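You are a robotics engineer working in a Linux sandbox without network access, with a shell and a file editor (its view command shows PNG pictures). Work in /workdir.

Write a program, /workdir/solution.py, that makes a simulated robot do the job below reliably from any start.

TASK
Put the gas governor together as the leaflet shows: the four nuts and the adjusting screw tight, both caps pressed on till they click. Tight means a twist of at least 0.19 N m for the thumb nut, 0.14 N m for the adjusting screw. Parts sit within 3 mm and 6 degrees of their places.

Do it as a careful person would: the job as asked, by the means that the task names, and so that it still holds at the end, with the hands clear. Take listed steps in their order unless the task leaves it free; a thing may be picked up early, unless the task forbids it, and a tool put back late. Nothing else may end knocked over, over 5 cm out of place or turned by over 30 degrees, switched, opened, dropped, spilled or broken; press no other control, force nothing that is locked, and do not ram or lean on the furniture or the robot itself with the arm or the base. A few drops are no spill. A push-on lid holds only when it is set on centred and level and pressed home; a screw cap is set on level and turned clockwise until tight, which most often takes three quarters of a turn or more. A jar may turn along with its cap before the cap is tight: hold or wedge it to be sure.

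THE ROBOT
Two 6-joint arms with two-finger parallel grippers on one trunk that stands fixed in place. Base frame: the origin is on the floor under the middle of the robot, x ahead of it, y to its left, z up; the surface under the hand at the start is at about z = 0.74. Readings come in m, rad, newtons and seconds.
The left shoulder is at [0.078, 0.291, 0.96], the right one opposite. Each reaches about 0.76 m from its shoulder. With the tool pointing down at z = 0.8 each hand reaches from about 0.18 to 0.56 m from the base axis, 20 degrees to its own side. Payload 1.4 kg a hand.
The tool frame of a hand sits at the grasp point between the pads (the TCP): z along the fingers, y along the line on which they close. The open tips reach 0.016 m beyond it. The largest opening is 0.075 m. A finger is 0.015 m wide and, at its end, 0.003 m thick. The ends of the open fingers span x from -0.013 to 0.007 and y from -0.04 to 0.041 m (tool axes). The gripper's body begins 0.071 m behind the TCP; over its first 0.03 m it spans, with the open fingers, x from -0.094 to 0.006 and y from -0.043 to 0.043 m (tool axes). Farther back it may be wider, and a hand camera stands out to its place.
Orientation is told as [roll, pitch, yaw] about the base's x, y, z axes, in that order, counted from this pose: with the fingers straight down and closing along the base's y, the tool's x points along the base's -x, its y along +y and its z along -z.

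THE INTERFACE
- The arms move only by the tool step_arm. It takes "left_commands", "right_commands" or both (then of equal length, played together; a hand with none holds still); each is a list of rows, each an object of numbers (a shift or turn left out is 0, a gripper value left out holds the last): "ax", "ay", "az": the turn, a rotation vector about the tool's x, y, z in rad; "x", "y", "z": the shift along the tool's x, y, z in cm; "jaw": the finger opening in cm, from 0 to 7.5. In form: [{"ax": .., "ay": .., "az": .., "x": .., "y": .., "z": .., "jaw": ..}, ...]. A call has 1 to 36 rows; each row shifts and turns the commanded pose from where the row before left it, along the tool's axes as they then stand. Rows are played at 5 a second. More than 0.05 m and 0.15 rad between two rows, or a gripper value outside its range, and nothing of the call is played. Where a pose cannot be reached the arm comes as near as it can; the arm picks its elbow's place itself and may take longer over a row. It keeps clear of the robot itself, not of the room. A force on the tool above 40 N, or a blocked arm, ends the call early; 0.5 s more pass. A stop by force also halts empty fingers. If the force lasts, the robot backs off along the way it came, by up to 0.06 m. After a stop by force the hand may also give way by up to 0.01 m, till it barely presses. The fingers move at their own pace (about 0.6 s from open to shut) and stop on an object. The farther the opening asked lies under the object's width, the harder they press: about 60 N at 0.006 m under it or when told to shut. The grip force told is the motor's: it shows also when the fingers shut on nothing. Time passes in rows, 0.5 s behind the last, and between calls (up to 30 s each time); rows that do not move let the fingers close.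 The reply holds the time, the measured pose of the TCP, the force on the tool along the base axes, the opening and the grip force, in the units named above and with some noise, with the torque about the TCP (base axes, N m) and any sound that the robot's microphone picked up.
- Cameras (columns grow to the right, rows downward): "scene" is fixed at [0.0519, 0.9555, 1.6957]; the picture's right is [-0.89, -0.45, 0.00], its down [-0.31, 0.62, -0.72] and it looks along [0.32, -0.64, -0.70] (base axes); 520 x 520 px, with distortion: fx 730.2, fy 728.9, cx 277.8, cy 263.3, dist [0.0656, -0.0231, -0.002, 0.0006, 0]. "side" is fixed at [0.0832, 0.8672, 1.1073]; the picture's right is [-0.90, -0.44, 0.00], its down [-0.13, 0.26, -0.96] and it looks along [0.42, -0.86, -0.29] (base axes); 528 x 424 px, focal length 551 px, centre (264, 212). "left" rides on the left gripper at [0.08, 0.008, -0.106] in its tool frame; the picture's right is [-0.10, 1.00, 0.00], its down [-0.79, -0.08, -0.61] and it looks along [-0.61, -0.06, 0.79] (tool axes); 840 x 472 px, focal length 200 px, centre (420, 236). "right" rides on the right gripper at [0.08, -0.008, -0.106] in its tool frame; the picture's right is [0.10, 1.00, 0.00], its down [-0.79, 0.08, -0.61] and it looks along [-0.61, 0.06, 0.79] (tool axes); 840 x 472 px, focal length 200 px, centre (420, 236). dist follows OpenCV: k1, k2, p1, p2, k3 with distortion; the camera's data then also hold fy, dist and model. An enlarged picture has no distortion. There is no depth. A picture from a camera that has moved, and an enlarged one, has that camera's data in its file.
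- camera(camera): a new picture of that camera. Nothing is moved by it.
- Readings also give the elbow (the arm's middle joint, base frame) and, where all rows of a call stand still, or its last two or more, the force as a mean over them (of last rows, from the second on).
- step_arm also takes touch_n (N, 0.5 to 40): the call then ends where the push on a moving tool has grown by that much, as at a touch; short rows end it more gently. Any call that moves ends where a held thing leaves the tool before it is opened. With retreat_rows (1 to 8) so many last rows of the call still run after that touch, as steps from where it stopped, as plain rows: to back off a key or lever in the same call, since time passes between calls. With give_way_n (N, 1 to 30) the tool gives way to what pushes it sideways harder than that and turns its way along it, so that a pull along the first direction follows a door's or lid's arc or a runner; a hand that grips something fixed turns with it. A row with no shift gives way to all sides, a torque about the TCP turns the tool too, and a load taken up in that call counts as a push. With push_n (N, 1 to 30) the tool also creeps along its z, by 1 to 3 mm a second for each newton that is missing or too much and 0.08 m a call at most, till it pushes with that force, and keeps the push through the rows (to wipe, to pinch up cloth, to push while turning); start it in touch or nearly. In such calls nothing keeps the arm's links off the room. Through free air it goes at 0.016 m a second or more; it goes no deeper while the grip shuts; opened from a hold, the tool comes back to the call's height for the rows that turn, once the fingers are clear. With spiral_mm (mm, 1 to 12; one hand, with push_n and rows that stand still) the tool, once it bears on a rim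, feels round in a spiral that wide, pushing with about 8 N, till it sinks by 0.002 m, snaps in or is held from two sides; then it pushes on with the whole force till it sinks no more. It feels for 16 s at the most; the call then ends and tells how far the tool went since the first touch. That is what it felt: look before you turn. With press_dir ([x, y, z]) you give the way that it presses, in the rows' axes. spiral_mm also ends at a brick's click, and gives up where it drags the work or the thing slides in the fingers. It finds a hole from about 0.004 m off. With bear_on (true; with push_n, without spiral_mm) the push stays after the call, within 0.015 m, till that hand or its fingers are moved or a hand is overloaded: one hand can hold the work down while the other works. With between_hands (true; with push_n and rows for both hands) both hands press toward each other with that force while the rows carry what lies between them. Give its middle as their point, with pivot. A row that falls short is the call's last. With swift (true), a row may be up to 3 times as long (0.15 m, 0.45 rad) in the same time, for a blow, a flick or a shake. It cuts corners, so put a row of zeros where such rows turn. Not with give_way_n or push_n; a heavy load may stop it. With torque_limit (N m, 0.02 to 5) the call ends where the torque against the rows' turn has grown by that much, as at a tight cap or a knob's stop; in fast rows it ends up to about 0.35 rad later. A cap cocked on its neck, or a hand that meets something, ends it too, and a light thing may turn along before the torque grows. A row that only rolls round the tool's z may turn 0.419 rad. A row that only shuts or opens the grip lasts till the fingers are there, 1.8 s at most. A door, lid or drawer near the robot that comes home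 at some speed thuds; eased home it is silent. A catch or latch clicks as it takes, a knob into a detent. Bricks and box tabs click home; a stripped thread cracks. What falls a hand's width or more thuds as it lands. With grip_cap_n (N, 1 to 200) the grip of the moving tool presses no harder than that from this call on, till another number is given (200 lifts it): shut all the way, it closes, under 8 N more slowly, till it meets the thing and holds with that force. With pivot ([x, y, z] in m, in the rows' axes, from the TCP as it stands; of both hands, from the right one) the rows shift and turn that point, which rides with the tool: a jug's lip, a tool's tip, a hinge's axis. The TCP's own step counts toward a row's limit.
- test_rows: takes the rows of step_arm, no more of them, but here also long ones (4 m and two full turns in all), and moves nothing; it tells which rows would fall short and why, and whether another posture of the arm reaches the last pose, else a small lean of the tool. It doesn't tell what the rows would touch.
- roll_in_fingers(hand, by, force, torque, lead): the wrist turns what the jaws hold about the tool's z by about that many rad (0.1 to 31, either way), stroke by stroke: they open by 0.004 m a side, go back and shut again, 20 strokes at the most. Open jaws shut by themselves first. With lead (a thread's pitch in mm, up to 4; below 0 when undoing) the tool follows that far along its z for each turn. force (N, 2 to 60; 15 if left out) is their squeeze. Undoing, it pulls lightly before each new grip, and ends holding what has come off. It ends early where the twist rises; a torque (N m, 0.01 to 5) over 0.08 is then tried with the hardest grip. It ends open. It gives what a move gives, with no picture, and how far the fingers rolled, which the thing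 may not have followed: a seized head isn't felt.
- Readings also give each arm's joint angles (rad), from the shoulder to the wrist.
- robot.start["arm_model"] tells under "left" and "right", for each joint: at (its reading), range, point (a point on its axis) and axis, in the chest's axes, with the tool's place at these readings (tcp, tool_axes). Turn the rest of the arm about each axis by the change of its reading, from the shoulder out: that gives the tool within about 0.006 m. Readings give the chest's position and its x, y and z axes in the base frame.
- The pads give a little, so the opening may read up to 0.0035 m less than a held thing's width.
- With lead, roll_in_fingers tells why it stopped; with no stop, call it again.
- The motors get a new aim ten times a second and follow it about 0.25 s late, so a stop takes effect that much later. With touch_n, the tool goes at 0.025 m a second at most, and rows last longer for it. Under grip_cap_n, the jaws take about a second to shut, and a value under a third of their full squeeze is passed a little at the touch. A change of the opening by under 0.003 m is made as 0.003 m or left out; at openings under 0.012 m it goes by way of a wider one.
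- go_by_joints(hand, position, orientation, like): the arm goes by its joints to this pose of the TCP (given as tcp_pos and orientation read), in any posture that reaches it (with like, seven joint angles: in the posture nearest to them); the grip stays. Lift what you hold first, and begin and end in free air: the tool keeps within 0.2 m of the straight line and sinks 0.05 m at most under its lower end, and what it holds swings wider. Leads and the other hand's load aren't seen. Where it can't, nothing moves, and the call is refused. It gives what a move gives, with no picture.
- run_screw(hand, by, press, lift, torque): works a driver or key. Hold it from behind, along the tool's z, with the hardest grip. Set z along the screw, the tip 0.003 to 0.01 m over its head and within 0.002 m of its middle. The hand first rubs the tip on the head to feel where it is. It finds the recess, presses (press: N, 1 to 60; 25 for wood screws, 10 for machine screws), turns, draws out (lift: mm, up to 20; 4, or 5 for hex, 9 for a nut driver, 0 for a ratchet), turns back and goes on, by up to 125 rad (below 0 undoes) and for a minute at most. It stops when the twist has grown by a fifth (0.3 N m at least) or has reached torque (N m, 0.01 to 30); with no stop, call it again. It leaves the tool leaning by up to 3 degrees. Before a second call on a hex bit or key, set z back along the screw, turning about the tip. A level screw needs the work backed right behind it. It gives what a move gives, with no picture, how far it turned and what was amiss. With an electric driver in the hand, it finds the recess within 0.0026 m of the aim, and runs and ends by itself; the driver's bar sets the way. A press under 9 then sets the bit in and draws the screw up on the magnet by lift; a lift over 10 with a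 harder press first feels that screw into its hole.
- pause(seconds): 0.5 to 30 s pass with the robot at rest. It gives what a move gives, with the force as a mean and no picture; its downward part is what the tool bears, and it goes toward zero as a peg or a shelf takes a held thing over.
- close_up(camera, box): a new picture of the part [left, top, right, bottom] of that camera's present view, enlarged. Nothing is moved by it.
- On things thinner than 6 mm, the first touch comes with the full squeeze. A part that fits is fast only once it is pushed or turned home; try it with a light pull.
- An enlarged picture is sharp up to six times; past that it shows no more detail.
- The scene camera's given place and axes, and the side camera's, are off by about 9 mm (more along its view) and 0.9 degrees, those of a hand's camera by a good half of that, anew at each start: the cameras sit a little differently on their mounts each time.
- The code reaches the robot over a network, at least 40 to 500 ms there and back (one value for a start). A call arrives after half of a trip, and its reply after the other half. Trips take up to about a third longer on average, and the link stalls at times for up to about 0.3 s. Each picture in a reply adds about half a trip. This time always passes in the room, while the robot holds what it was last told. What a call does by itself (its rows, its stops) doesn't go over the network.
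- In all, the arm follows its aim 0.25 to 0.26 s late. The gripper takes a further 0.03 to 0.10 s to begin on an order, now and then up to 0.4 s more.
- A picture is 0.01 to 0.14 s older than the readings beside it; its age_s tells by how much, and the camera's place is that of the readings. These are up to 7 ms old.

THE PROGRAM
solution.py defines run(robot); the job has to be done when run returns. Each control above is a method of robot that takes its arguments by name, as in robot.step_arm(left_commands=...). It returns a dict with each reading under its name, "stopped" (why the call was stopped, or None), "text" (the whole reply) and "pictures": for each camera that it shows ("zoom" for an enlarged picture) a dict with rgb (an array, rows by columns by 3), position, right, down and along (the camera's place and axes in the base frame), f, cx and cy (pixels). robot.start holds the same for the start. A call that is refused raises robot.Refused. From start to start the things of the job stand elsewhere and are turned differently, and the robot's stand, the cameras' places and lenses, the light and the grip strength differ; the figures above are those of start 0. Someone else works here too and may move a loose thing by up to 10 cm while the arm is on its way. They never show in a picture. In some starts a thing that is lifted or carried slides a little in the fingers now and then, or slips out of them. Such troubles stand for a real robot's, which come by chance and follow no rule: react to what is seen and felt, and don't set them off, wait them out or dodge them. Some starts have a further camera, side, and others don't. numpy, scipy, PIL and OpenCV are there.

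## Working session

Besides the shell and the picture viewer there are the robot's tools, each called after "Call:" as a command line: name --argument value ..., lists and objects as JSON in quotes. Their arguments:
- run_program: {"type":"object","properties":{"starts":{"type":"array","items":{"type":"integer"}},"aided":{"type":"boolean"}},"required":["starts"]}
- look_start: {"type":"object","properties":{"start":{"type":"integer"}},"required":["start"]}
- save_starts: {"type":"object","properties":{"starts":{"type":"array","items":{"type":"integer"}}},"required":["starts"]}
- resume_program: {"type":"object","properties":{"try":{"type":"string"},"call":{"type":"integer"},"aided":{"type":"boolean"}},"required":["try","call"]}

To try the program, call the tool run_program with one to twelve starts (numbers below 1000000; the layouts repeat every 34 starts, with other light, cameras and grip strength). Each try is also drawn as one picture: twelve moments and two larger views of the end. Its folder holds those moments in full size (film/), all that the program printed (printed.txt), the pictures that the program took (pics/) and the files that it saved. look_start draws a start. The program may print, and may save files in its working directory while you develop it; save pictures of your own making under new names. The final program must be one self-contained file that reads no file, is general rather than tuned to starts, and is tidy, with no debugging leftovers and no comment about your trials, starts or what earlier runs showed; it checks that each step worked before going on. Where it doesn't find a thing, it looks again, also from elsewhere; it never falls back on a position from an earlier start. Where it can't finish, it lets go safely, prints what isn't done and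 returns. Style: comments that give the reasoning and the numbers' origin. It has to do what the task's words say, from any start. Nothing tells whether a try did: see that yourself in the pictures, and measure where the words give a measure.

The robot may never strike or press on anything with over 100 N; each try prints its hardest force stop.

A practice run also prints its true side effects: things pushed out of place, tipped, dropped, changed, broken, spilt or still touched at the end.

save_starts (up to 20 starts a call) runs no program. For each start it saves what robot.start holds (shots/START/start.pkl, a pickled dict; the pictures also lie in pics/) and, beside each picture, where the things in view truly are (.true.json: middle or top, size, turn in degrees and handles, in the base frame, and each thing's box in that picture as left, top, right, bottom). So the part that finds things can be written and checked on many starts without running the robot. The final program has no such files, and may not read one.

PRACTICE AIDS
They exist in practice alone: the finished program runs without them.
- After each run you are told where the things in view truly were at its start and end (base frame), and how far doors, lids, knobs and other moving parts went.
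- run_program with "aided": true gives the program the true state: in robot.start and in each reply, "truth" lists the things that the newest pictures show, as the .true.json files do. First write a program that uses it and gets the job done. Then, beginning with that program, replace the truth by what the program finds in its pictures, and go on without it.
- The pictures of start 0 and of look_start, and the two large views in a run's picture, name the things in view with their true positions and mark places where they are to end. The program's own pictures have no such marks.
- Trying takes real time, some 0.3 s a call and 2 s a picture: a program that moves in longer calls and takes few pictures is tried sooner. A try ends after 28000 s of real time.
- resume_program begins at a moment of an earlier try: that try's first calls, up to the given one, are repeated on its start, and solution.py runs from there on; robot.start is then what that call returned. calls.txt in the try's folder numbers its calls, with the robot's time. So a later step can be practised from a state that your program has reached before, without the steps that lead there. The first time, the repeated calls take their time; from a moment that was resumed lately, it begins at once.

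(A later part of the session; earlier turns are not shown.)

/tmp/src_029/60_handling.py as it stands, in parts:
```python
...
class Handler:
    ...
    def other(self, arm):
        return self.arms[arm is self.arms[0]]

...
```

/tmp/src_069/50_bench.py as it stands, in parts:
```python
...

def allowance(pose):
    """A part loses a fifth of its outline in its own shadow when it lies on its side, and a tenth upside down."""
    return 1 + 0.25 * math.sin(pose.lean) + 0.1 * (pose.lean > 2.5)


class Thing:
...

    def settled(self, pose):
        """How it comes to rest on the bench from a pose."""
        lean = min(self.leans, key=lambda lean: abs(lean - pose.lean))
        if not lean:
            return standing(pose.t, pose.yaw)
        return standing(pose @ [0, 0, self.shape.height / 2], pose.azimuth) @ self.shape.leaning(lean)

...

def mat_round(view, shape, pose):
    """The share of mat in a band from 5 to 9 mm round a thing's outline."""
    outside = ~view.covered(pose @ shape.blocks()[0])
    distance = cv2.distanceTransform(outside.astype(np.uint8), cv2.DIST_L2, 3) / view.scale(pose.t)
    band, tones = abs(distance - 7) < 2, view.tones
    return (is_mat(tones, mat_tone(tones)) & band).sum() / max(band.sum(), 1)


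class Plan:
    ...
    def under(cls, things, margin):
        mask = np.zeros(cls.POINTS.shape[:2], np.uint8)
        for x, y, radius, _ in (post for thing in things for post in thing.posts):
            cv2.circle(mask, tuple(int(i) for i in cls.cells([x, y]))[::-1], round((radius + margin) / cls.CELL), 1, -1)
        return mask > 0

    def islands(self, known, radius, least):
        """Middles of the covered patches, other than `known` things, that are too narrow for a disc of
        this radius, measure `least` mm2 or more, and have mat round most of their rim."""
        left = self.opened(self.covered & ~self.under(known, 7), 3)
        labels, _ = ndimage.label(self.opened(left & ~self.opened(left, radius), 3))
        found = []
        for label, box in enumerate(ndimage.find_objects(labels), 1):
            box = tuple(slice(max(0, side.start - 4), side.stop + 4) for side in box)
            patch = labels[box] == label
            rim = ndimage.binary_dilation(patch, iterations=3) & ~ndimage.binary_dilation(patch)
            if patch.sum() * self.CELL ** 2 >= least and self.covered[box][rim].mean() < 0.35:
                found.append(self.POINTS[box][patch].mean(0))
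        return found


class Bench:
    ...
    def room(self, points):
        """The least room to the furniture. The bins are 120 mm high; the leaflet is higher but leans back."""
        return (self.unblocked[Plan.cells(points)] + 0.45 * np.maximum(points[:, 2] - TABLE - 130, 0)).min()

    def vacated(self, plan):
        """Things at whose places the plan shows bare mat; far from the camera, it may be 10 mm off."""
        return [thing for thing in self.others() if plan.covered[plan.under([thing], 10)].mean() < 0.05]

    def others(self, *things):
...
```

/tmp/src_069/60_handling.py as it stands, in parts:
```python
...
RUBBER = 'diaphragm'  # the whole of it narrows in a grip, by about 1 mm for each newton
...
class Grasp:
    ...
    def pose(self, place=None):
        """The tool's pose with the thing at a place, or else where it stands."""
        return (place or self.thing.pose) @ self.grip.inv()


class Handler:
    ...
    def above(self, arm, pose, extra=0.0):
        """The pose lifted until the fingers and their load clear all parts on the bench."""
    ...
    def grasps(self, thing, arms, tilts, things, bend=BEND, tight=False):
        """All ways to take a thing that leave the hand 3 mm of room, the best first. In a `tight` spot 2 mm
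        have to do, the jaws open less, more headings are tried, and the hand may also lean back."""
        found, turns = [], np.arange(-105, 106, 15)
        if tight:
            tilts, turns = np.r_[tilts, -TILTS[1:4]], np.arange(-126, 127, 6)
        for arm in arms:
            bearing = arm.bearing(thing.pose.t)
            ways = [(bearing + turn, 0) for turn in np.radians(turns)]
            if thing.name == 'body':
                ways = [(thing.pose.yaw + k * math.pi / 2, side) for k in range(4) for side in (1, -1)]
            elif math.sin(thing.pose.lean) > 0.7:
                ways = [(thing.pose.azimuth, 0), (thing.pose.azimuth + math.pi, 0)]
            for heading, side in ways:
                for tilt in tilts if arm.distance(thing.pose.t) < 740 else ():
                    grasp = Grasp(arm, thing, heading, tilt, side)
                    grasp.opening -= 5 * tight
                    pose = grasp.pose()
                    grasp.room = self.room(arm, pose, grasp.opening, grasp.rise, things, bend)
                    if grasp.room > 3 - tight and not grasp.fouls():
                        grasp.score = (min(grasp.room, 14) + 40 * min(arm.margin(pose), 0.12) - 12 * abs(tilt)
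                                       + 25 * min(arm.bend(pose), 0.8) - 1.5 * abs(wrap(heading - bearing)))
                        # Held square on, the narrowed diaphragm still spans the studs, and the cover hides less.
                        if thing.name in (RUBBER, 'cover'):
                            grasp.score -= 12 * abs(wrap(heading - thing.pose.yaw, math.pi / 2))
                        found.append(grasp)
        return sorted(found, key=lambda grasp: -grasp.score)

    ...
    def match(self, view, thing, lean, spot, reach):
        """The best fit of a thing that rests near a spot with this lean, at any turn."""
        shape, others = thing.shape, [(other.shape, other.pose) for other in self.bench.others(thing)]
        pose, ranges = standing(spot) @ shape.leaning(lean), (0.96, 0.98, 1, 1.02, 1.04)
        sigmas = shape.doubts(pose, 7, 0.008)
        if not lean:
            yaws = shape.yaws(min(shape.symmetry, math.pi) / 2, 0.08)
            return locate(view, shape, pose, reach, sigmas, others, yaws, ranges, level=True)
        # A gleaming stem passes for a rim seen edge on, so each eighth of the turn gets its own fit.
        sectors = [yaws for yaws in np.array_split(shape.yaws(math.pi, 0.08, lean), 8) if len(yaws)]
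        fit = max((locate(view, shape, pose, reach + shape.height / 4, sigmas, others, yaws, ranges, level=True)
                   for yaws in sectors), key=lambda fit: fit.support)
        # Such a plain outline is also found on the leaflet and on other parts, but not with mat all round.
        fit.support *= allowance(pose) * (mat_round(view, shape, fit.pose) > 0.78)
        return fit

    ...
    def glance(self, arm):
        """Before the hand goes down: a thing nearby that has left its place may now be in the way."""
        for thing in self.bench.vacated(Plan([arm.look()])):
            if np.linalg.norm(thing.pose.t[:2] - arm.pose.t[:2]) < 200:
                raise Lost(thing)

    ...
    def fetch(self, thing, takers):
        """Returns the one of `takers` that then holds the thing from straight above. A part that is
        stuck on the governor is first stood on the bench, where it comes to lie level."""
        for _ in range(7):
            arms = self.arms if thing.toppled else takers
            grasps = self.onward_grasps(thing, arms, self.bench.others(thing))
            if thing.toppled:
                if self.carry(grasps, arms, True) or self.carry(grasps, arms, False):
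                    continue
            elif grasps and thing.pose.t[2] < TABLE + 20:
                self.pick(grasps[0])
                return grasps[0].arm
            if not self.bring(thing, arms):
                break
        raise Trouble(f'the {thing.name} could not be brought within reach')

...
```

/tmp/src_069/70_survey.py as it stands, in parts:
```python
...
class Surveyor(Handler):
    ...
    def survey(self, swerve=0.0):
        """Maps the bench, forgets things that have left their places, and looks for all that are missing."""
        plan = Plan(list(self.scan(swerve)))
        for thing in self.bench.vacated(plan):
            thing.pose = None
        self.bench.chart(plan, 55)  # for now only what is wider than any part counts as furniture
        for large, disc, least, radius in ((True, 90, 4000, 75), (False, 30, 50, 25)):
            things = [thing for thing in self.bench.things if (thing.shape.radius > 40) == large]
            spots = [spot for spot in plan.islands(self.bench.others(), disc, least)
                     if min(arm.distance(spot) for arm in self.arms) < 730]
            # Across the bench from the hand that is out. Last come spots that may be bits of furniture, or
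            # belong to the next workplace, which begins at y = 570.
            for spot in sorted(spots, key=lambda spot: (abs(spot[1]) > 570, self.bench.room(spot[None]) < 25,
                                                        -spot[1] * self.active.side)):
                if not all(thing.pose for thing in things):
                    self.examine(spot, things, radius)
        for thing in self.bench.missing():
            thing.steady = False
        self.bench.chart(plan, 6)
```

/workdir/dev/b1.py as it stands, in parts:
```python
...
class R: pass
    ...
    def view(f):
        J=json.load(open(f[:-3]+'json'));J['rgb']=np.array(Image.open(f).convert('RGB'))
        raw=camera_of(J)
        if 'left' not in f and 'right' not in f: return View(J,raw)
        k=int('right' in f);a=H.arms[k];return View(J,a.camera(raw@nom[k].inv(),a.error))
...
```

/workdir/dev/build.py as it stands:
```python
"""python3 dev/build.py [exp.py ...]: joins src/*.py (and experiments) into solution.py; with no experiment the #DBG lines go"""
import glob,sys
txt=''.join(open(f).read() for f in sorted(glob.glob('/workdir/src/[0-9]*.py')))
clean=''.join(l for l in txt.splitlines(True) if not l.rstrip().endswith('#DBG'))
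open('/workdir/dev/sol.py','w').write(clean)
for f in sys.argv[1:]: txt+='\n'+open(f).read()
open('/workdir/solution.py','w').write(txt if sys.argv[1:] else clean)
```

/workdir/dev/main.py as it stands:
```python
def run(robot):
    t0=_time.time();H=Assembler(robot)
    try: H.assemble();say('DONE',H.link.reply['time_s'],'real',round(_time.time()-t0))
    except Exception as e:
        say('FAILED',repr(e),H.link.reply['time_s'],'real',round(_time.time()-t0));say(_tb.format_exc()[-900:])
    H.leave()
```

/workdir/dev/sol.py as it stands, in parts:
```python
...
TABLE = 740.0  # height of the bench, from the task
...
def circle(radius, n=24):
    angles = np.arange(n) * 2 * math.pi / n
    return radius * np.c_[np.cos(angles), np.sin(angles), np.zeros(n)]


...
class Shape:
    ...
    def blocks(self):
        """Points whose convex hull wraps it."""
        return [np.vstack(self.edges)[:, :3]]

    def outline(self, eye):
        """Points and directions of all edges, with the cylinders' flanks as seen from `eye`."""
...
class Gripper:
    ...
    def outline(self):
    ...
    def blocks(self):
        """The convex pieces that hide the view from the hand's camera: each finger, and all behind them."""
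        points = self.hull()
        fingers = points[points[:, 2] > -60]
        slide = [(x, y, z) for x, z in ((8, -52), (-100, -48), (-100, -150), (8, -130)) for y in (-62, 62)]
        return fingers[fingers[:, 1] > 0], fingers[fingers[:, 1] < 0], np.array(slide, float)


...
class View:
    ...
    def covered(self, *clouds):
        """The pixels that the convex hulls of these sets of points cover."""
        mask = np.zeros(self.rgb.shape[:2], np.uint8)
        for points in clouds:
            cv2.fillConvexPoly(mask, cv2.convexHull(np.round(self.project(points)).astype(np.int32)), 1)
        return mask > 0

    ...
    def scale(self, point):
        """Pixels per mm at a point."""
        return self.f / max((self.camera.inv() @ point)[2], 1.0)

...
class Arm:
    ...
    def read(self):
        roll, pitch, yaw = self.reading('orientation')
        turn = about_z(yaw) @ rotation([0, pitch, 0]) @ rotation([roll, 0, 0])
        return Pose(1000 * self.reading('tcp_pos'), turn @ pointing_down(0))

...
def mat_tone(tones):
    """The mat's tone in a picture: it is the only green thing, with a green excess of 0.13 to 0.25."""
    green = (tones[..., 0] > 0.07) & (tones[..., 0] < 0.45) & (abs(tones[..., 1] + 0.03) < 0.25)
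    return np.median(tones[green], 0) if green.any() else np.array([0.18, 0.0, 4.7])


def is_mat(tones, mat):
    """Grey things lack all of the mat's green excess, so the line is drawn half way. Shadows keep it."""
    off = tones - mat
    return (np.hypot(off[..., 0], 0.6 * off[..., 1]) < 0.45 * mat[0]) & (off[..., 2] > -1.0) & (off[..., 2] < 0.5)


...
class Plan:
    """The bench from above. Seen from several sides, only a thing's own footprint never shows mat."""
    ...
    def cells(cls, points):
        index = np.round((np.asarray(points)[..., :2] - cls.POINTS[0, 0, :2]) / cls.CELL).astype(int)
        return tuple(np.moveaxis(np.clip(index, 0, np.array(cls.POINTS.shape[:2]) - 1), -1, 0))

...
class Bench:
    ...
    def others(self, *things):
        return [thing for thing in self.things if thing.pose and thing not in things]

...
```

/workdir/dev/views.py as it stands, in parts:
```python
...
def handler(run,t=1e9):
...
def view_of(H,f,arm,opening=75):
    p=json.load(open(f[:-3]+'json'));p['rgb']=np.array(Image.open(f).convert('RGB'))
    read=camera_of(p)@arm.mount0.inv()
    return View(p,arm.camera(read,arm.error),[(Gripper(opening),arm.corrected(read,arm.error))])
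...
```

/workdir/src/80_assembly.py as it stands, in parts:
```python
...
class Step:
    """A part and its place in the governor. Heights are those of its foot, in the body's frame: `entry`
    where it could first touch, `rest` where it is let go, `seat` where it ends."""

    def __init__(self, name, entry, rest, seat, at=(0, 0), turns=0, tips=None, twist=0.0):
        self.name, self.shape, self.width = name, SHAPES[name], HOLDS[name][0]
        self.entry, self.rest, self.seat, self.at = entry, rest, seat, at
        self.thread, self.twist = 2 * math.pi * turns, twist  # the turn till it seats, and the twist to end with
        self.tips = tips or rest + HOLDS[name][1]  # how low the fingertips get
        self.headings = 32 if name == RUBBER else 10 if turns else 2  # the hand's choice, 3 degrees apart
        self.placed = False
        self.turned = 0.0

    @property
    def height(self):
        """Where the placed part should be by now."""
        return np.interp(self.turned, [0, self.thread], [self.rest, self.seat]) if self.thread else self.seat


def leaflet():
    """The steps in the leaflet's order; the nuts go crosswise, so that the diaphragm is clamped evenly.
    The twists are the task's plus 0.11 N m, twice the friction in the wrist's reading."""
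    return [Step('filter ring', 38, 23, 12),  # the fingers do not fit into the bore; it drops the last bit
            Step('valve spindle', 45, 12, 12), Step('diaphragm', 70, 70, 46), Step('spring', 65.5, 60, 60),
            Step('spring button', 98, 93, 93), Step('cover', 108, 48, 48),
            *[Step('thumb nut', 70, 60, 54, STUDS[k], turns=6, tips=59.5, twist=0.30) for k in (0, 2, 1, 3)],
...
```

```bash
cd /workdir; ls runs/069_start181/pics | sed 's/^[0-9]*_//' | sort | uniq -c; ls runs/069_start181/pics | grep -v zoom | grep png | tr '\n' ' '; cat runs/069_start181/pics/$(ls runs/069_start181/pics | grep left.json | sed -n 9p); ls runs/069_start181/state; head -c 1500 runs/069_start181/calls.txt; grep -n "camera" runs/069_start181/calls.txt | head -40; grep -v "sink\|^t[0-9]" runs/069_start181/log.txt | sed -n 30,110p | cut -c1-200
```

```text
     61 left.json
     61 left.png
     81 right.json
     81 right.png
      2 scene.json
      2 scene.png
      1 side.json
      1 side.png
    283 zoom.json
    283 zoom.png
000_left.png 000_right.png 000_scene.png 000_side.png 010_scene.png 072_left.png 075_left.png 079_left.png 082_left.png 087_left.png 091_left.png 094_left.png 099_right.png 102_right.png 106_right.png 1087_left.png 1095_right.png 109_right.png 1103_right.png 1106_right.png 1109_right.png 1112_right.png 1117_right.png 1121_right.png 1124_right.png 1129_left.png 1132_left.png 1135_left.png 1138_left.png 113_right.png 1141_left.png 1144_left.png 1147_left.png 1154_right.png 116_right.png 121_right.png 1243_right.png 1250_right.png 1298_right.png 1335_right.png 1355_right.png 1363_right.png 1419_right.png 1445_right.png 1463_right.png 1470_right.png 1487_right.png 1503_left.png 1556_left.png 1595_left.png 1613_left.png 1622_right.png 1684_right.png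 168_right.png 1713_right.png 1730_right.png 1737_right.png 1755_right.png 1770_right.png 1819_right.png 1839_right.png 1855_right.png 1861_right.png 186_right.png 1923_right.png 1931_left.png 1951_left.png 1965_left.png 200_right.png 2025_left.png 221_right.png 231_right.png 234_right.png 237_right.png 240_right.png 243_right.png 248_right.png 251_right.png 255_left.png 259_left.png 262_left.png 265_left.png 269_left.png 272_left.png 276_left.png 286_left.png 343_left.png 352_left.png 414_left.png 433_left.png 475_left.png 494_left.png 498_left.png 501_left.png 504_left.png 509_left.png 513_left.png 517_left.png 521_right.png 524_right.png 528_right.png 532_right.png 537_right.png 541_right.png 544_right.png 564_right.png 583_right.png 587_right.png 590_right.png 593_right.png 596_right.png 599_right.png 602_right.png 606_left.png 609_left.png 612_left.png 616_left.png 620_left.png 623_left.png 626_left.png 646_right.png 669_right.png 672_right.png 676_right.png 679_right.png 683_right.png 686_right.png 689_right.png 693_left.png 696_left.png 699_left.png 702_left.png 705_left.png 709_left.png 714_left.png 730_right.png 751_right.png 764_right.png 816_right.png 827_right.png 837_right.png 852_right.png 860_left.png 917_left.png 924_left.png {"position": [0.2867, 0.041, 0.9875], "right": [0.8375, 0.5454, -0.0334], "down": [0.4509, -0.6552, 0.6061], "along": [0.3087, -0.5227, -0.7946], "f": 200.3, "cx": 420.0, "cy": 236.0, "age_s": 0.027}0220.pkl
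0258.pkl
0371.pkl
0441.pkl
0521.pkl
0697.pkl
0811.pkl
0928.pkl
1085.pkl
1156.pkl
1330.pkl
1413.pkl
1518.pkl
1715.pkl
1920.pkl
2176.pkl
2383.pkl
2560.pkl
2643.pkl
1 1.7 s step_arm
2 2.9 s step_arm
3 4.1 s pause
4 4.4 s close_up
5 7.0 s step_arm
6 8.1 s step_arm
7 9.4 s pause
8 9.6 s close_up
9 10.1 s camera
10 19.9 s step_arm
11 21.2 s pause
12 21.4 s close_up
13 25.7 s step_arm
14 26.9 s pause
15 27.2 s close_up
16 32.3 s step_arm
17 33.5 s pause
18 33.8 s close_up
19 37.9 s step_arm
20 39.2 s pause
21 39.4 s close_up
22 43.8 s step_arm
23 45.1 s pause
24 45.4 s close_up
25 48.8 s step_arm
26 50.0 s pause
27 50.3 s close_up
28 54.2 s step_arm
29 55.5 s pause
30 55.8 s close_up
31 60.4 s step_arm
32 64.4 s step_arm
33 65.7 s pause
34 65.9 s close_up
35 69.3 s step_arm
36 70.3 s step_arm
37 71.5 s pause
38 71.8 s close_up
39 76.3 s step_arm
40 77.6 s pause
41 77.8 s close_up
42 82.0 s step_arm
43 83.2 s pause
44 83.5 s close_up
45 88.0 s step_arm
46 89.2 s pause
47 89.5 s close_up
48 92.7 s step_arm
49 94.0 s pause
50 94.2 s close_up
51 97.8 s step_arm
52 99.1 s pause
53 99.4 s close_up
54 104.6 s step_arm
55 105.9 s pause
56 106.2 s camera
57 108.1 s step_arm
58 109.3 s pause
59 109.6 s camera
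60 111.7 s step_arm
61 112.9 s pause
62 113.2 s camera
63 115.3 s step_arm
64 116.5 s pause
65 116.8 s camera
66 118.9 s step_arm
67 119.9 s step_arm
68 121.2 s pause
69 121.5 s camera
70 124.0 s step_arm
71 125.2 s pause
72 125.4 s camera
73 127.9 s step_arm
74 129.2 s pause
75 129.4 s camera
76 132.0 s step_arm
77 133.8 s step_arm
78 135.1 s pause
79 135.3 s camera
80 137.4 s step_arm
81 138.7 s pause
82 139.0 s camera
83 141.1 s step_arm
84 149:9 10.1 s camera
56:56 106.2 s camera
59:59 109.6 s camera
62:62 113.2 s camera
65:65 116.8 s camera
69:69 121.5 s camera
72:72 125.4 s camera
75:75 129.4 s camera
79:79 135.3 s camera
82:82 139.0 s camera
85:85 142.6 s camera
88:88 146.4 s camera
91:91 150.1 s camera
94:94 154.3 s camera
98:98 159.5 s camera
139:139 228.9 s camera
155:155 247.6 s camera
168:168 265.1 s camera
187:187 295.0 s camera
196:196 309.8 s camera
199:199 313.4 s camera
202:202 317.0 s camera
205:205 320.8 s camera
208:208 324.6 s camera
212:212 329.8 s camera
215:215 334.0 s camera
219:219 339.6 s camera
222:222 343.1 s camera
225:225 346.7 s camera
228:228 350.4 s camera
232:232 354.9 s camera
235:235 359.0 s camera
238:238 363.0 s camera
247:247 384.0 s camera
302:302 440.3 s camera
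310:310 448.3 s camera
370:370 508.1 s camera
388:388 531.2 s camera
429:429 578.7 s camera
447:447 606.2 s camera
surveyed 220.2 [('body', [543.0, -132.0]), ('filter ring', [348.0, 327.0]), ('valve spindle', [316.0, 133.0]), ('diaphragm', [543.0, 195.0]), ('spring', [400.0, 165.0]), ('spring button', [427.0, 70.0
site [348.00  -8.00 740.00] 90 right 0 59 ['thumb nut']
shift thumb nut [353.22   4.42] [ 485.00 -260.00] 0 0 right 0
#29 observe thumb nut 0.75/155 [0.08 3.78 1.61 0.00]
#30 observe thumb nut 0.73/155 [-1.15  1.31  0.02 -0.00]
#31 inspect thumb nut 0.68/125 [ 0.19 -0.15  0.08 -0.44  0.41 -0.00]
#32 inspect thumb nut 0.72/125 [-0.09 -0.10  0.06  0.33 -0.19 -0.00]
#33 observe thumb nut 0.71/155 [ 0.05 -0.20  0.18 -0.00]
site [348.00  -8.00 740.00] 90 right 0 59 []
#34 observe body 0.74/477 [1.53 1.48 0.74 0.07]
#35 observe body 0.75/465 [-0.19  0.38  0.01  0.00]
#36 inspect body 0.73/357 [-0.04  0.68  0.36 -0.19  0.31  0.06]
#37 inspect body 0.68/359 [-0.02 -0.07  0.06  0.01  0.02  0.05]
  STOP t299 stopped in row 7 (right hand): the held thing left the tool; the commanded pose is now the measured one
TROUBLE the body is not in the fingers 300.0
  STOP t301 stopped in row 2 (right hand): the held thing left the tool; the commanded pose is now the measured one
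#38 examine body 0.66/505 [333.76 -30.53 745.28   2.38   0.18   0.66]
surveyed 371.4 [('filter ring', [348.0, 327.0]), ('valve spindle', [316.0, 133.0]), ('diaphragm', [543.0, 195.0]), ('spring', [400.0, 165.0]), ('spring button', [427.0, 70.0]), ('cover', [362.0, -196.
STEP filter ring 371.4
#39 observe filter ring 0.80/167 [-1.05  0.33 -1.53  0.00]
#40 observe filter ring 0.77/167 [-0.20 -0.63  0.15  0.00]
#41 inspect filter ring 0.70/144 [-1.06 -0.98 -0.04 -0.94  0.83 -0.00]
#42 inspect filter ring 0.64/143 [-0.04 -0.03  0.12  0.03  0.02 -0.00]
#43 observe body 0.60/417 [-0.53 -2.56  5.45 -0.42]
#44 observe body 0.59/418 [ 0.57 -1.30  0.28  0.01]
#45 inspect filter ring 0.65/144 [-0.04  0.01  0.14 -0.05  0.10 -0.00]
#46 observe body 0.61/440 [-0.47 -2.91 -0.47 -0.16]
#47 observe body 0.52/443 [ 0.75 -1.76  0.80 -0.09]
#48 observe body 0.57/443 [ 0.84 -1.89 -0.22  0.12]
ends filter ring [-0.27 -0.09 -1.32] [0 0]
TRUE filter ring [ 0.00 -1.00 14.00] seat 12 tilt 3 rel 107 body [327.00 -32.00] 76.0
#49 observe body 0.57/586 [ 0.28 -1.86 -0.12 -0.12]
#50 sight filter ring 0.76/131 [-1.38 -1.34 11.54 12.00  2.78]
STEP valve spindle 441.7
#51 observe valve spindle 0.73/175 [-0.95 -1.71  0.01  0.00]
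#52 observe valve spindle 0.71/175 [-0.48 -0.35  0.06  0.00]
#53 inspect valve spindle 0.78/128 [-1.23  0.10 -0.36 -0.23  0.43  0.00]
#54 inspect valve spindle 0.79/128 [-0.23 -0.04  0.62 -0.02  0.30 -0.00]
#55 observe body 0.62/571 [ 2.70 -0.70  0.40  0.23]
#56 inspect valve spindle 0.77/128 [ 0.13 -0.02 -0.27  0.09 -0.07 -0.00]
#57 observe body 0.59/552 [ 1.19 -1.88 -0.13  0.02]
ends valve spindle [ 0.27 -0.35 -1.39] [0 0]
TRUE valve spindle [ 2.00  0.00 14.00] seat 12 tilt 3 rel -86 body [327.00 -32.00] 76.0
#58 observe body 0.38/680 [ 0.18 -1.33 -0.54 -0.02]
#59 observe body 0.40/680 [ 0.17 -1.29 -0.49 -0.00]
#60 sight valve spindle 0.33/103 [ 0.68 -0.43 13.11 12.00  1.10]
#61 observe body 0.47/661 [ 1.19 -1.72 -0.16  0.01]
#62 sight valve spindle 0.23/171 [ 0.20  0.77 40.60 12.00  1.71]
#63 observe body 0.39/641 [-1.15 -2.81 -1.28 -0.38]
#64 observe body 0.42/640 [-0.20 -3.46  0.72 -0.37]
#65 sight valve spindle 0.27/105 [-0.24 -0.29 12.15 12.00  1.06]
STEP diaphragm 521.9
#66 observe diaphragm 0.59/316 [-0.55 -0.09 -2.68  0.18]
#67 observe diaphragm 0.56/311 [-0.63 -1.20  0.31 -0.08]
#68 inspect diaphragm 0.60/282 [-2.16  0.98  1.01  0.53  0.15 -0.01]
#69 inspect diaphragm 0.64/281 [-0.11 -0.03  0.19  0.00 -0.02  0.06]
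#70 observe body 0.32/599 [-0.10  3.16 -0.35  0.33]
#71 observe body 0.38/599 [ 0.14  2.26 -0.75  0.25]
#72 observe body 0.40/600 [ 0.81 -2.02 -0.33 -0.07]
#73 observe body 0.41/600 [ 0.77 -1.98 -0.30 -0.05]
#74 inspect diaphragm 0.61/281 [-0.11 -0.01  0.10 -0.01  0.03 -0.09]
#75 observe body 0.43/126 [ 2.11 -2.37 -1.66  0.56]
TRUE diaphragm [ 5.00  1.00 46.00] seat 46 tilt 17 rel 179 body [327.00 -32.00] 76.0
#76 observe body 0.44/144 [ 1.57 -3.80  0.35  0.67]
#77 caught diaphragm 0.13/330 [ 6.90  7.04 69.65  0.46]
pressed diaphragm 5 14.2
TROUBLE the diaphragm does not sit right 599.9
#78 examine cover 0.15/405 [531.38 647.68 711.50   0.81   0.12   0.15]
surveyed 674.1 [('spring', [400.0, 165.0]), ('spring button', [427.0, 70.0]), ('cover', [362.0, -196.0]), ('thumb nut', [571.0, -443.0]), ('thumb nut', [458.0, -386.0]), ('thumb nut', [440.0, -316.0])
#79 caught diaphragm 0.51/349 [ 5.84  0.87 59.46 16.55]
#80 caught diaphragm 0.50/346 [ 6.45  0.51 61.03 16.96]
#81 caught diaphragm 0.59/351 [ 5.87  0.45 59.57 15.90]
STEP diaphragm 697.0
shift diaphragm [332.60 -27.13] [ 350.00 -380.00] 16 0 right 0
#82 observe diaphragm 0.53/312 [-0.03  0.30 -0.35 -0.27]
#83 observe diaphragm 0.53/309 [-0.22  0.04  0.04 -0.04]
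#84 inspect diaphragm 0.43/279 [-0.79  0.80  0.41 -2.27  2.10 -1.31]
  STOP t721 stopped in row 2 (right hand): the held thing left the tool; the commanded pose is now the measured one
TROUBLE the diaphragm is not in the fingers 722.5
#85 examine cover 0.16/402 [530.12 644.27 714.09   0.68   0.10   0.16]
surveyed 787.0 [('spring', [400.0, 165.0]), ('spring button', [427.0, 70.0]), ('cover', [362.0, -196.0]), ('thumb nut', [571.0, -443.0]), ('thumb nut', [458.0, -386.0]), ('thumb nut', [440.0, -316.0])
```

```bash
cd /workdir; cat > dev/q16.py <<'EOF'
"""share of bare mat under the eroded footprints of wide things, in recorded glances and surveys"""
from views import *
import sys
def share(plan,t,m):
    mask=np.zeros(Plan.POINTS.shape[:2],np.uint8)
    for x,y,r,_ in t.posts:
        if r+m>0: cv2.circle(mask,tuple(int(i) for i in Plan.cells([x,y]))[::-1],round((r+m)/2),1,-1)
    return 1-plan.covered[mask>0].mean()
for d in sorted(glob.glob('/workdir/runs/06[379]_*'))[int(sys.argv[1])::2]:
    run=os.path.basename(d)
    P=sorted([f for f in glob.glob(d+'/pics/*.png') if 'zoom' not in f and '/000_' not in f],key=lambda f:int(os.path.basename(f).split('_')[0]))
    C=[float(l.split()[1]) for l in open(d+'/calls.txt') if l.split()[-1]=='camera']
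    if len(P)!=len(C): print(run,'count',len(P),len(C));continue
    T=[int(f[-8:-4]) for f in sorted(glob.glob(d+'/state/*.pkl'))];out=[];n=0;top=0
    for t in T:
        H=handler(run,t);arm=lambda f:H.arms['right' in os.path.basename(f)]
        k=next((i for i,c in enumerate(C) if c>t+1),None);sets=[]
        if k is not None: sets.append(('g',[P[k]]))
        k=k or len(C)
        run14=[i for i in range(13,k) if C[i]-C[i-13]<75 and C[i]>t-130]
        if run14: sets.append(('s',P[run14[-1]-13:run14[-1]+1]))
        for tag,F in sets:
            plan=Plan([view_of(H,f,arm(f)) for f in F if 'scene' not in f])
            for th in H.bench.others():
                if th.shape.radius>40:
                    s=share(plan,th,-10);n+=1
                    if s>0.03: out.append('%d%s %s %.2f(%d)'%(t,tag,th.name[:4],s,share(plan,th,10)>.95))
    print(run,n,' | '.join(out),flush=True)
EOF
python3 dev/build.py >/dev/null; cd dev; (python3 q16.py 0 > /tmp/a0.txt 2>&1 &  python3 q16.py 1 > /tmp/a1.txt 2>&1; wait); cat /tmp/a0.txt /tmp/a1.txt | sort | cut -c1-260; cd ..; python3 dev/build.py dev/dbg.py dev/main.py
```

```text
063_start20 25 949g body 0.04(0) | 1722g body 0.04(0)
063_start21 28 
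063_start22 25 
063_start23 33 
063_start24 0 
063_start25 28 
063_start26 39 
063_start27 25 811g body 0.10(0) | 2016g body 0.08(0)
063_start28 22 
063_start29 31 
063_start30 48 
063_start31 29 1918g body 0.24(0) | 2200g body 0.15(0)
067_start170 40 239g body 0.09(0) | 1666g body 0.04(0) | 1854g body 0.07(0) | 2044g body 0.15(0)
067_start172 36 483g body 0.13(0) | 1041g body 0.28(0) | 1380g body 0.21(0) | 1705g body 0.04(0)
067_start174 34 483g body 0.08(0) | 552g body 0.07(0)
067_start176 40 402s body 1.00(1) | 475s body 1.00(1)
067_start178 39 262g body 0.10(0) | 262s body 0.12(0) | 329g body 0.07(0) | 551g body 0.13(0) | 927g body 0.08(0) | 1275g body 0.04(0) | 1559g body 0.08(0)
067_start180 34 204g body 0.12(0) | 204s body 0.04(0) | 249s body 0.04(0) | 927g body 0.10(0) | 1570g body 0.05(0)
067_start182 37 274s cove 1.00(1)
067_start184 36 248s body 1.00(1) | 592g cove 0.92(0)
067_start186 37 271g body 0.49(0) | 271s body 0.09(0) | 313s body 0.09(0) | 313s cove 1.00(1) | 380s cove 1.00(1) | 380s body 0.92(0) | 589g body 0.52(0) | 887g body 0.08(0) | 973g body 0.07(0) | 1150g body 0.04(0) | 1950g body 0.73(0)
067_start194 36 
067_start196 25 
067_start200 55 
069_start171 15 
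069_start173 34 1398g body 0.09(0) | 2159g body 0.16(0) | 2473g body 0.11(0)
069_start175 40 227g body 0.05(0) | 227s body 1.00(1) | 267g body 0.14(0) | 603s body 0.07(0) | 707g body 0.22(0) | 707s body 0.07(0) | 791s body 0.06(0) | 1732g body 0.05(0)
069_start177 34 215s body 0.05(0) | 399s body 0.04(0) | 624g body 0.12(0) | 1213g body 0.07(0) | 2117g body 0.12(0)
069_start179 32 229s body 0.08(0) | 268s body 0.08(0) | 268s diap 1.00(1) | 576g body 0.11(0)
069_start181 63 220g body 0.18(0) | 220g cove 0.08(0) | 220s body 0.09(0) | 258g cove 0.61(0) | 258s body 0.09(0) | 371s cove 0.74(0) | 441g cove 0.17(0) | 441s cove 0.74(0) | 697s cove 0.75(0) | 811s cove 0.74(0) | 928s cove 0.74(0) | 1085g cove 0.17(0) | 115
069_start183 31 228s body 0.51(0) | 493g body 0.27(0) | 773g body 0.08(0) | 975g body 0.06(0)
069_start185 37 253s cove 1.00(1) | 399g body 0.07(0) | 1215g body 0.17(0)
069_start187 39 239g body 0.33(0) | 2018g body 0.04(0)
069_start188 34 1548g body 0.07(0)
069_start189 36 208g body 0.26(0)
069_start190 31 280s body 1.00(1)
```

```bash
cd /workdir; cat > dev/q17.py <<'EOF'
from views import *
import sys
ims=[]
for run,t in (('067_start186',1950),('067_start186',589),('069_start187',239),('067_start172',1041)):
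    d='/workdir/runs/'+run
    P=sorted([f for f in glob.glob(d+'/pics/*.png') if 'zoom' not in f and '/000_' not in f],key=lambda f:int(os.path.basename(f).split('_')[0]))
    C=[float(l.split()[1]) for l in open(d+'/calls.txt') if l.split()[-1]=='camera']
    H=handler(run,t);k=next(i for i,c in enumerate(C) if c>t+1);v=view_of(H,P[k],H.arms['right' in os.path.basename(P[k])])
    T=v.tones;m=mat_tone(T);print(m);im=v.rgb.copy();im2=im.copy();im2[is_mat(T,m)]=(255,0,255);ims.append(np.hstack([im,im2]))
Image.fromarray(np.vstack(ims)).resize((1260,1416)).save('/tmp/v.png')
EOF
cd dev; python3 q17.py
```

```text
[0.17 0.02 4.82]
[ 0.18 -0.02  4.70]
[ 0.15 -0.05  4.60]
[0.18 0.02 4.57]
```

View /tmp/v.png

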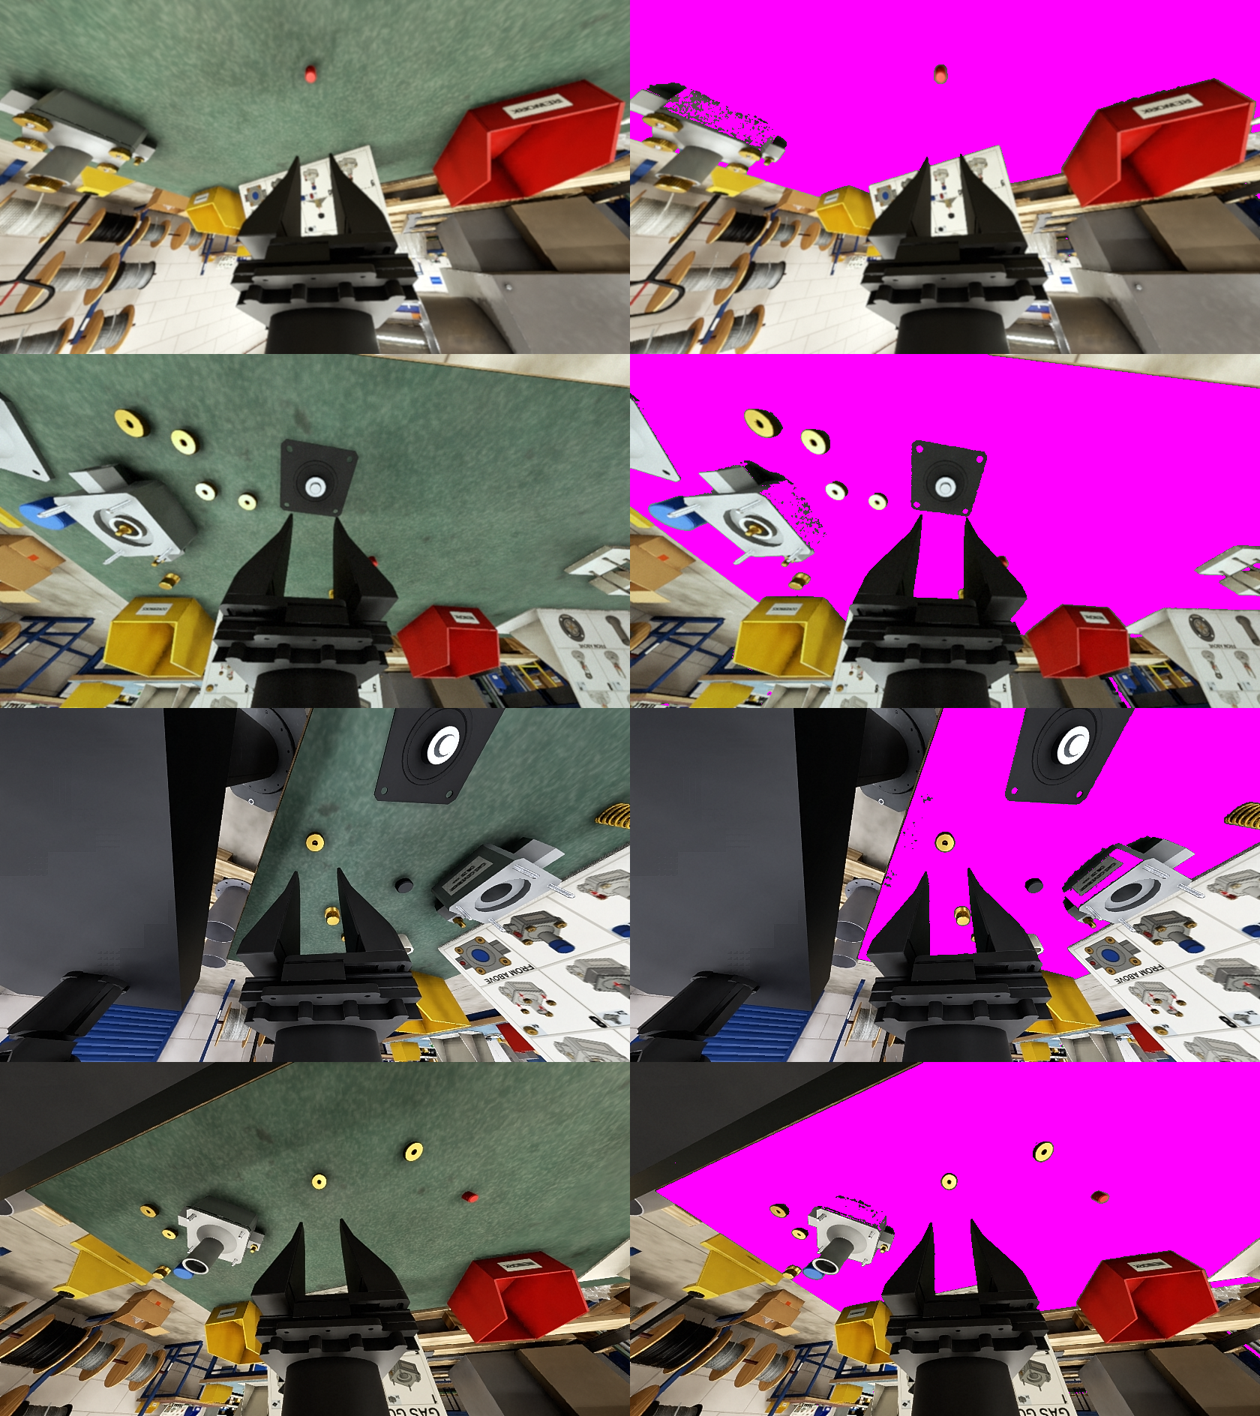

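```bash
cd /workdir; cat > /tmp/ed.py <<'EOF'
def sub(f,a,b):
    s=open('/workdir/src/'+f).read();assert s.count(a)==1,(f,s.count(a),a);open('/workdir/src/'+f,'w').write(s.replace(a,b))
EOF
cat > /tmp/p1.py <<'EOF'
exec(open('/tmp/ed.py').read())
B='50_bench.py';H='60_handling.py';S='70_survey.py';A='80_assembly.py'
sub(B,'''    def settled(self, pose):''','''    @property
    def grounded(self):
        """It is on the bench, not caught on the governor."""
        return self.pose.t[2] < TABLE + 20 or self.toppled

    def gaps(self, others):
        """How far each of the other things stands from this one, seen from above."""
        posts = self.posts
        return np.array([(np.linalg.norm(theirs[:, None, :2] - posts[:, :2], axis=2) - theirs[:, 2:3] - posts[:, 2]).min()
                         for theirs in (other.posts for other in others)])

    def settled(self, pose):''')
sub(B,'''def mat_round(view, shape, pose):
    """The share of mat in a band from 5 to 9 mm round a thing's outline."""
    outside = ~view.covered(pose @ shape.blocks()[0])
    distance = cv2.distanceTransform(outside.astype(np.uint8), cv2.DIST_L2, 3) / view.scale(pose.t)
    band, tones = abs(distance - 7) < 2, view.tones
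    return (is_mat(tones, mat_tone(tones)) & band).sum() / max(band.sum(), 1)
''','''def stands_out(view, shape, pose):
    """Whether little mat shows inside a thing's outline, and mostly mat in a band from 5 to 9 mm round it."""
    inside, tones = view.covered(pose @ shape.blocks()[0]), view.tones
    distance = cv2.distanceTransform((~inside).astype(np.uint8), cv2.DIST_L2, 3) / view.scale(pose.t)
    band, mat = abs(distance - 7) < 2, is_mat(tones, mat_tone(tones))
    return mat[inside].sum() < 0.3 * inside.sum() and mat[band].sum() > 0.56 * band.sum()
''')
sub(B,'''            cv2.circle(mask, tuple(int(i) for i in cls.cells([x, y]))[::-1], round((radius + margin) / cls.CELL), 1, -1)
''','''            middle = tuple(int(i) for i in cls.cells([x, y]))[::-1]
            cv2.circle(mask, middle, round(max(radius + margin, 0) / cls.CELL), 1, -1)
''')
sub(B,'''        """Middles of the covered patches, other than `known` things, that are too narrow for a disc of
        this radius, measure `least` mm2 or more, and have mat round most of their rim."""''',
'''        """The covered patches, other than `known` things, that are too narrow for a disc of this radius and
        measure `least` mm2 or more: each one's middle, and the share of its rim that borders on mat."""''')
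sub(B,'''            if patch.sum() * self.CELL ** 2 >= least and self.covered[box][rim].mean() < 0.35:
                found.append(self.POINTS[box][patch].mean(0))''','''            if patch.sum() * self.CELL ** 2 >= least:
                found.append((self.POINTS[box][patch].mean(0), 1 - self.covered[box][rim].mean()))''')
sub(B,'''        """Things at whose places the plan shows bare mat; far from the camera, it may be 10 mm off."""
        return [thing for thing in self.others() if plan.covered[plan.under([thing], 10)].mean() < 0.05]
''','''        """Things at whose places the plan shows bare mat; far from the camera, it may be 10 mm off. For a
        square plate a strip of mat is enough, but not for the body, whose sides mirror the mat."""
        return [thing for thing in self.others() if plan.covered[plan.under([thing], 10)].mean() < 0.05
                or thing.name in PLATES and thing.grounded and plan.covered[plan.under([thing], -10)].mean() < 0.85]
''')
sub(B,'''

def allowance(pose):''','''PLATES = ('diaphragm', 'cover')


def allowance(pose):''')
sub(H,'''        # Such a plain outline is also found on the leaflet and on other parts, but not with mat all round.
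        fit.support *= allowance(pose) * (mat_round(view, shape, fit.pose) > 0.78)''','''        # Such a plain outline is also found on the leaflet, on other parts and among shadows.
        fit.support *= allowance(pose) * stands_out(view, shape, fit.pose)''')
sub(H,"arm.pose.t[:2]) < 200:","arm.pose.t[:2]) < 200 + thing.shape.radius:")
sub(H,"if thing.name in (RUBBER, 'cover'):","if thing.name in PLATES:")
sub(H,"elif grasps and thing.pose.t[2] < TABLE + 20:","elif grasps and thing.grounded:")
sub(S,'''            spots = [spot for spot in plan.islands(self.bench.others(), disc, least)
                     if min(arm.distance(spot) for arm in self.arms) < 730]
            # Across the bench from the hand that is out. Last come spots that may be bits of furniture, or
            # belong to the next workplace, which begins at y = 570.
            for spot in sorted(spots, key=lambda spot: (abs(spot[1]) > 570, self.bench.room(spot[None]) < 25,
                                                        -spot[1] * self.active.side)):
''','''            # Across the bench from the hand that is out. Last come spots that may be bits of other things, or
            # belong to the next workplace, which begins at y = 570. Those by other things wait for a second survey.
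            spots = {(abs(spot[1]) > 570, rim < 0.65, self.bench.room(spot[None]) < 25, -spot[1] * self.active.side): spot
                     for spot, rim in plan.islands(self.bench.others(), disc, least)
                     if rim > (0.4 if swerve else 0.65) and min(arm.distance(spot) for arm in self.arms) < 730}
            for spot in map(spots.get, sorted(spots)):
''')
EOF
python3 /tmp/p1.py; cat dev/build.py; grep -h "sight spring" runs/06[379]_*/log.txt | awk '{n=($4=="button")?"button":"spring"; s=($4=="button")?$5:$4; print n, s}' | sort | awk '{a[$1]=a[$1]" "$2} END{for(k in a) print k, a[k]}'
```

```text
"""python3 dev/build.py [exp.py ...]: joins src/*.py (and experiments) into solution.py; with no experiment the #DBG lines go"""
import glob,sys
txt=''.join(open(f).read() for f in sorted(glob.glob('/workdir/src/[0-9]*.py')))
clean=''.join(l for l in txt.splitlines(True) if not l.rstrip().endswith('#DBG'))
open('/workdir/dev/sol.py','w').write(clean)
for f in sys.argv[1:]: txt+='\n'+open(f).read()
open('/workdir/solution.py','w').write(txt if sys.argv[1:] else clean)
spring  0.07/136 0.07/136 0.08/135 0.08/135 0.08/136 0.08/136 0.08/136 0.09/135 0.09/136 0.42/136 0.58/135 0.58/136 0.60/136 0.61/136 0.62/135 0.62/135 0.62/136 0.63/135 0.64/136 0.64/136 0.64/136 0.64/136 0.65/136 0.66/135 0.66/135 0.66/135 0.66/136 0.66/136 0.67/136 0.67/136 0.67/136 0.67/136 0.68/135 0.69/135 0.69/136 0.69/136 0.69/136 0.69/136 0.69/136 0.70/135 0.71/135 0.71/135
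button  0.52/133 0.55/132 0.56/132 0.57/132 0.57/132 0.59/132 0.59/132 0.60/132 0.62/132 0.62/132 0.62/132 0.63/132 0.63/132 0.64/133 0.65/133 0.66/132 0.66/133 0.67/132 0.67/133 0.67/133 0.68/131 0.68/132 0.68/132 0.68/132 0.68/133 0.69/133 0.70/132 0.70/133 0.72/132 0.73/132 0.74/132 0.74/133 0.77/132
```

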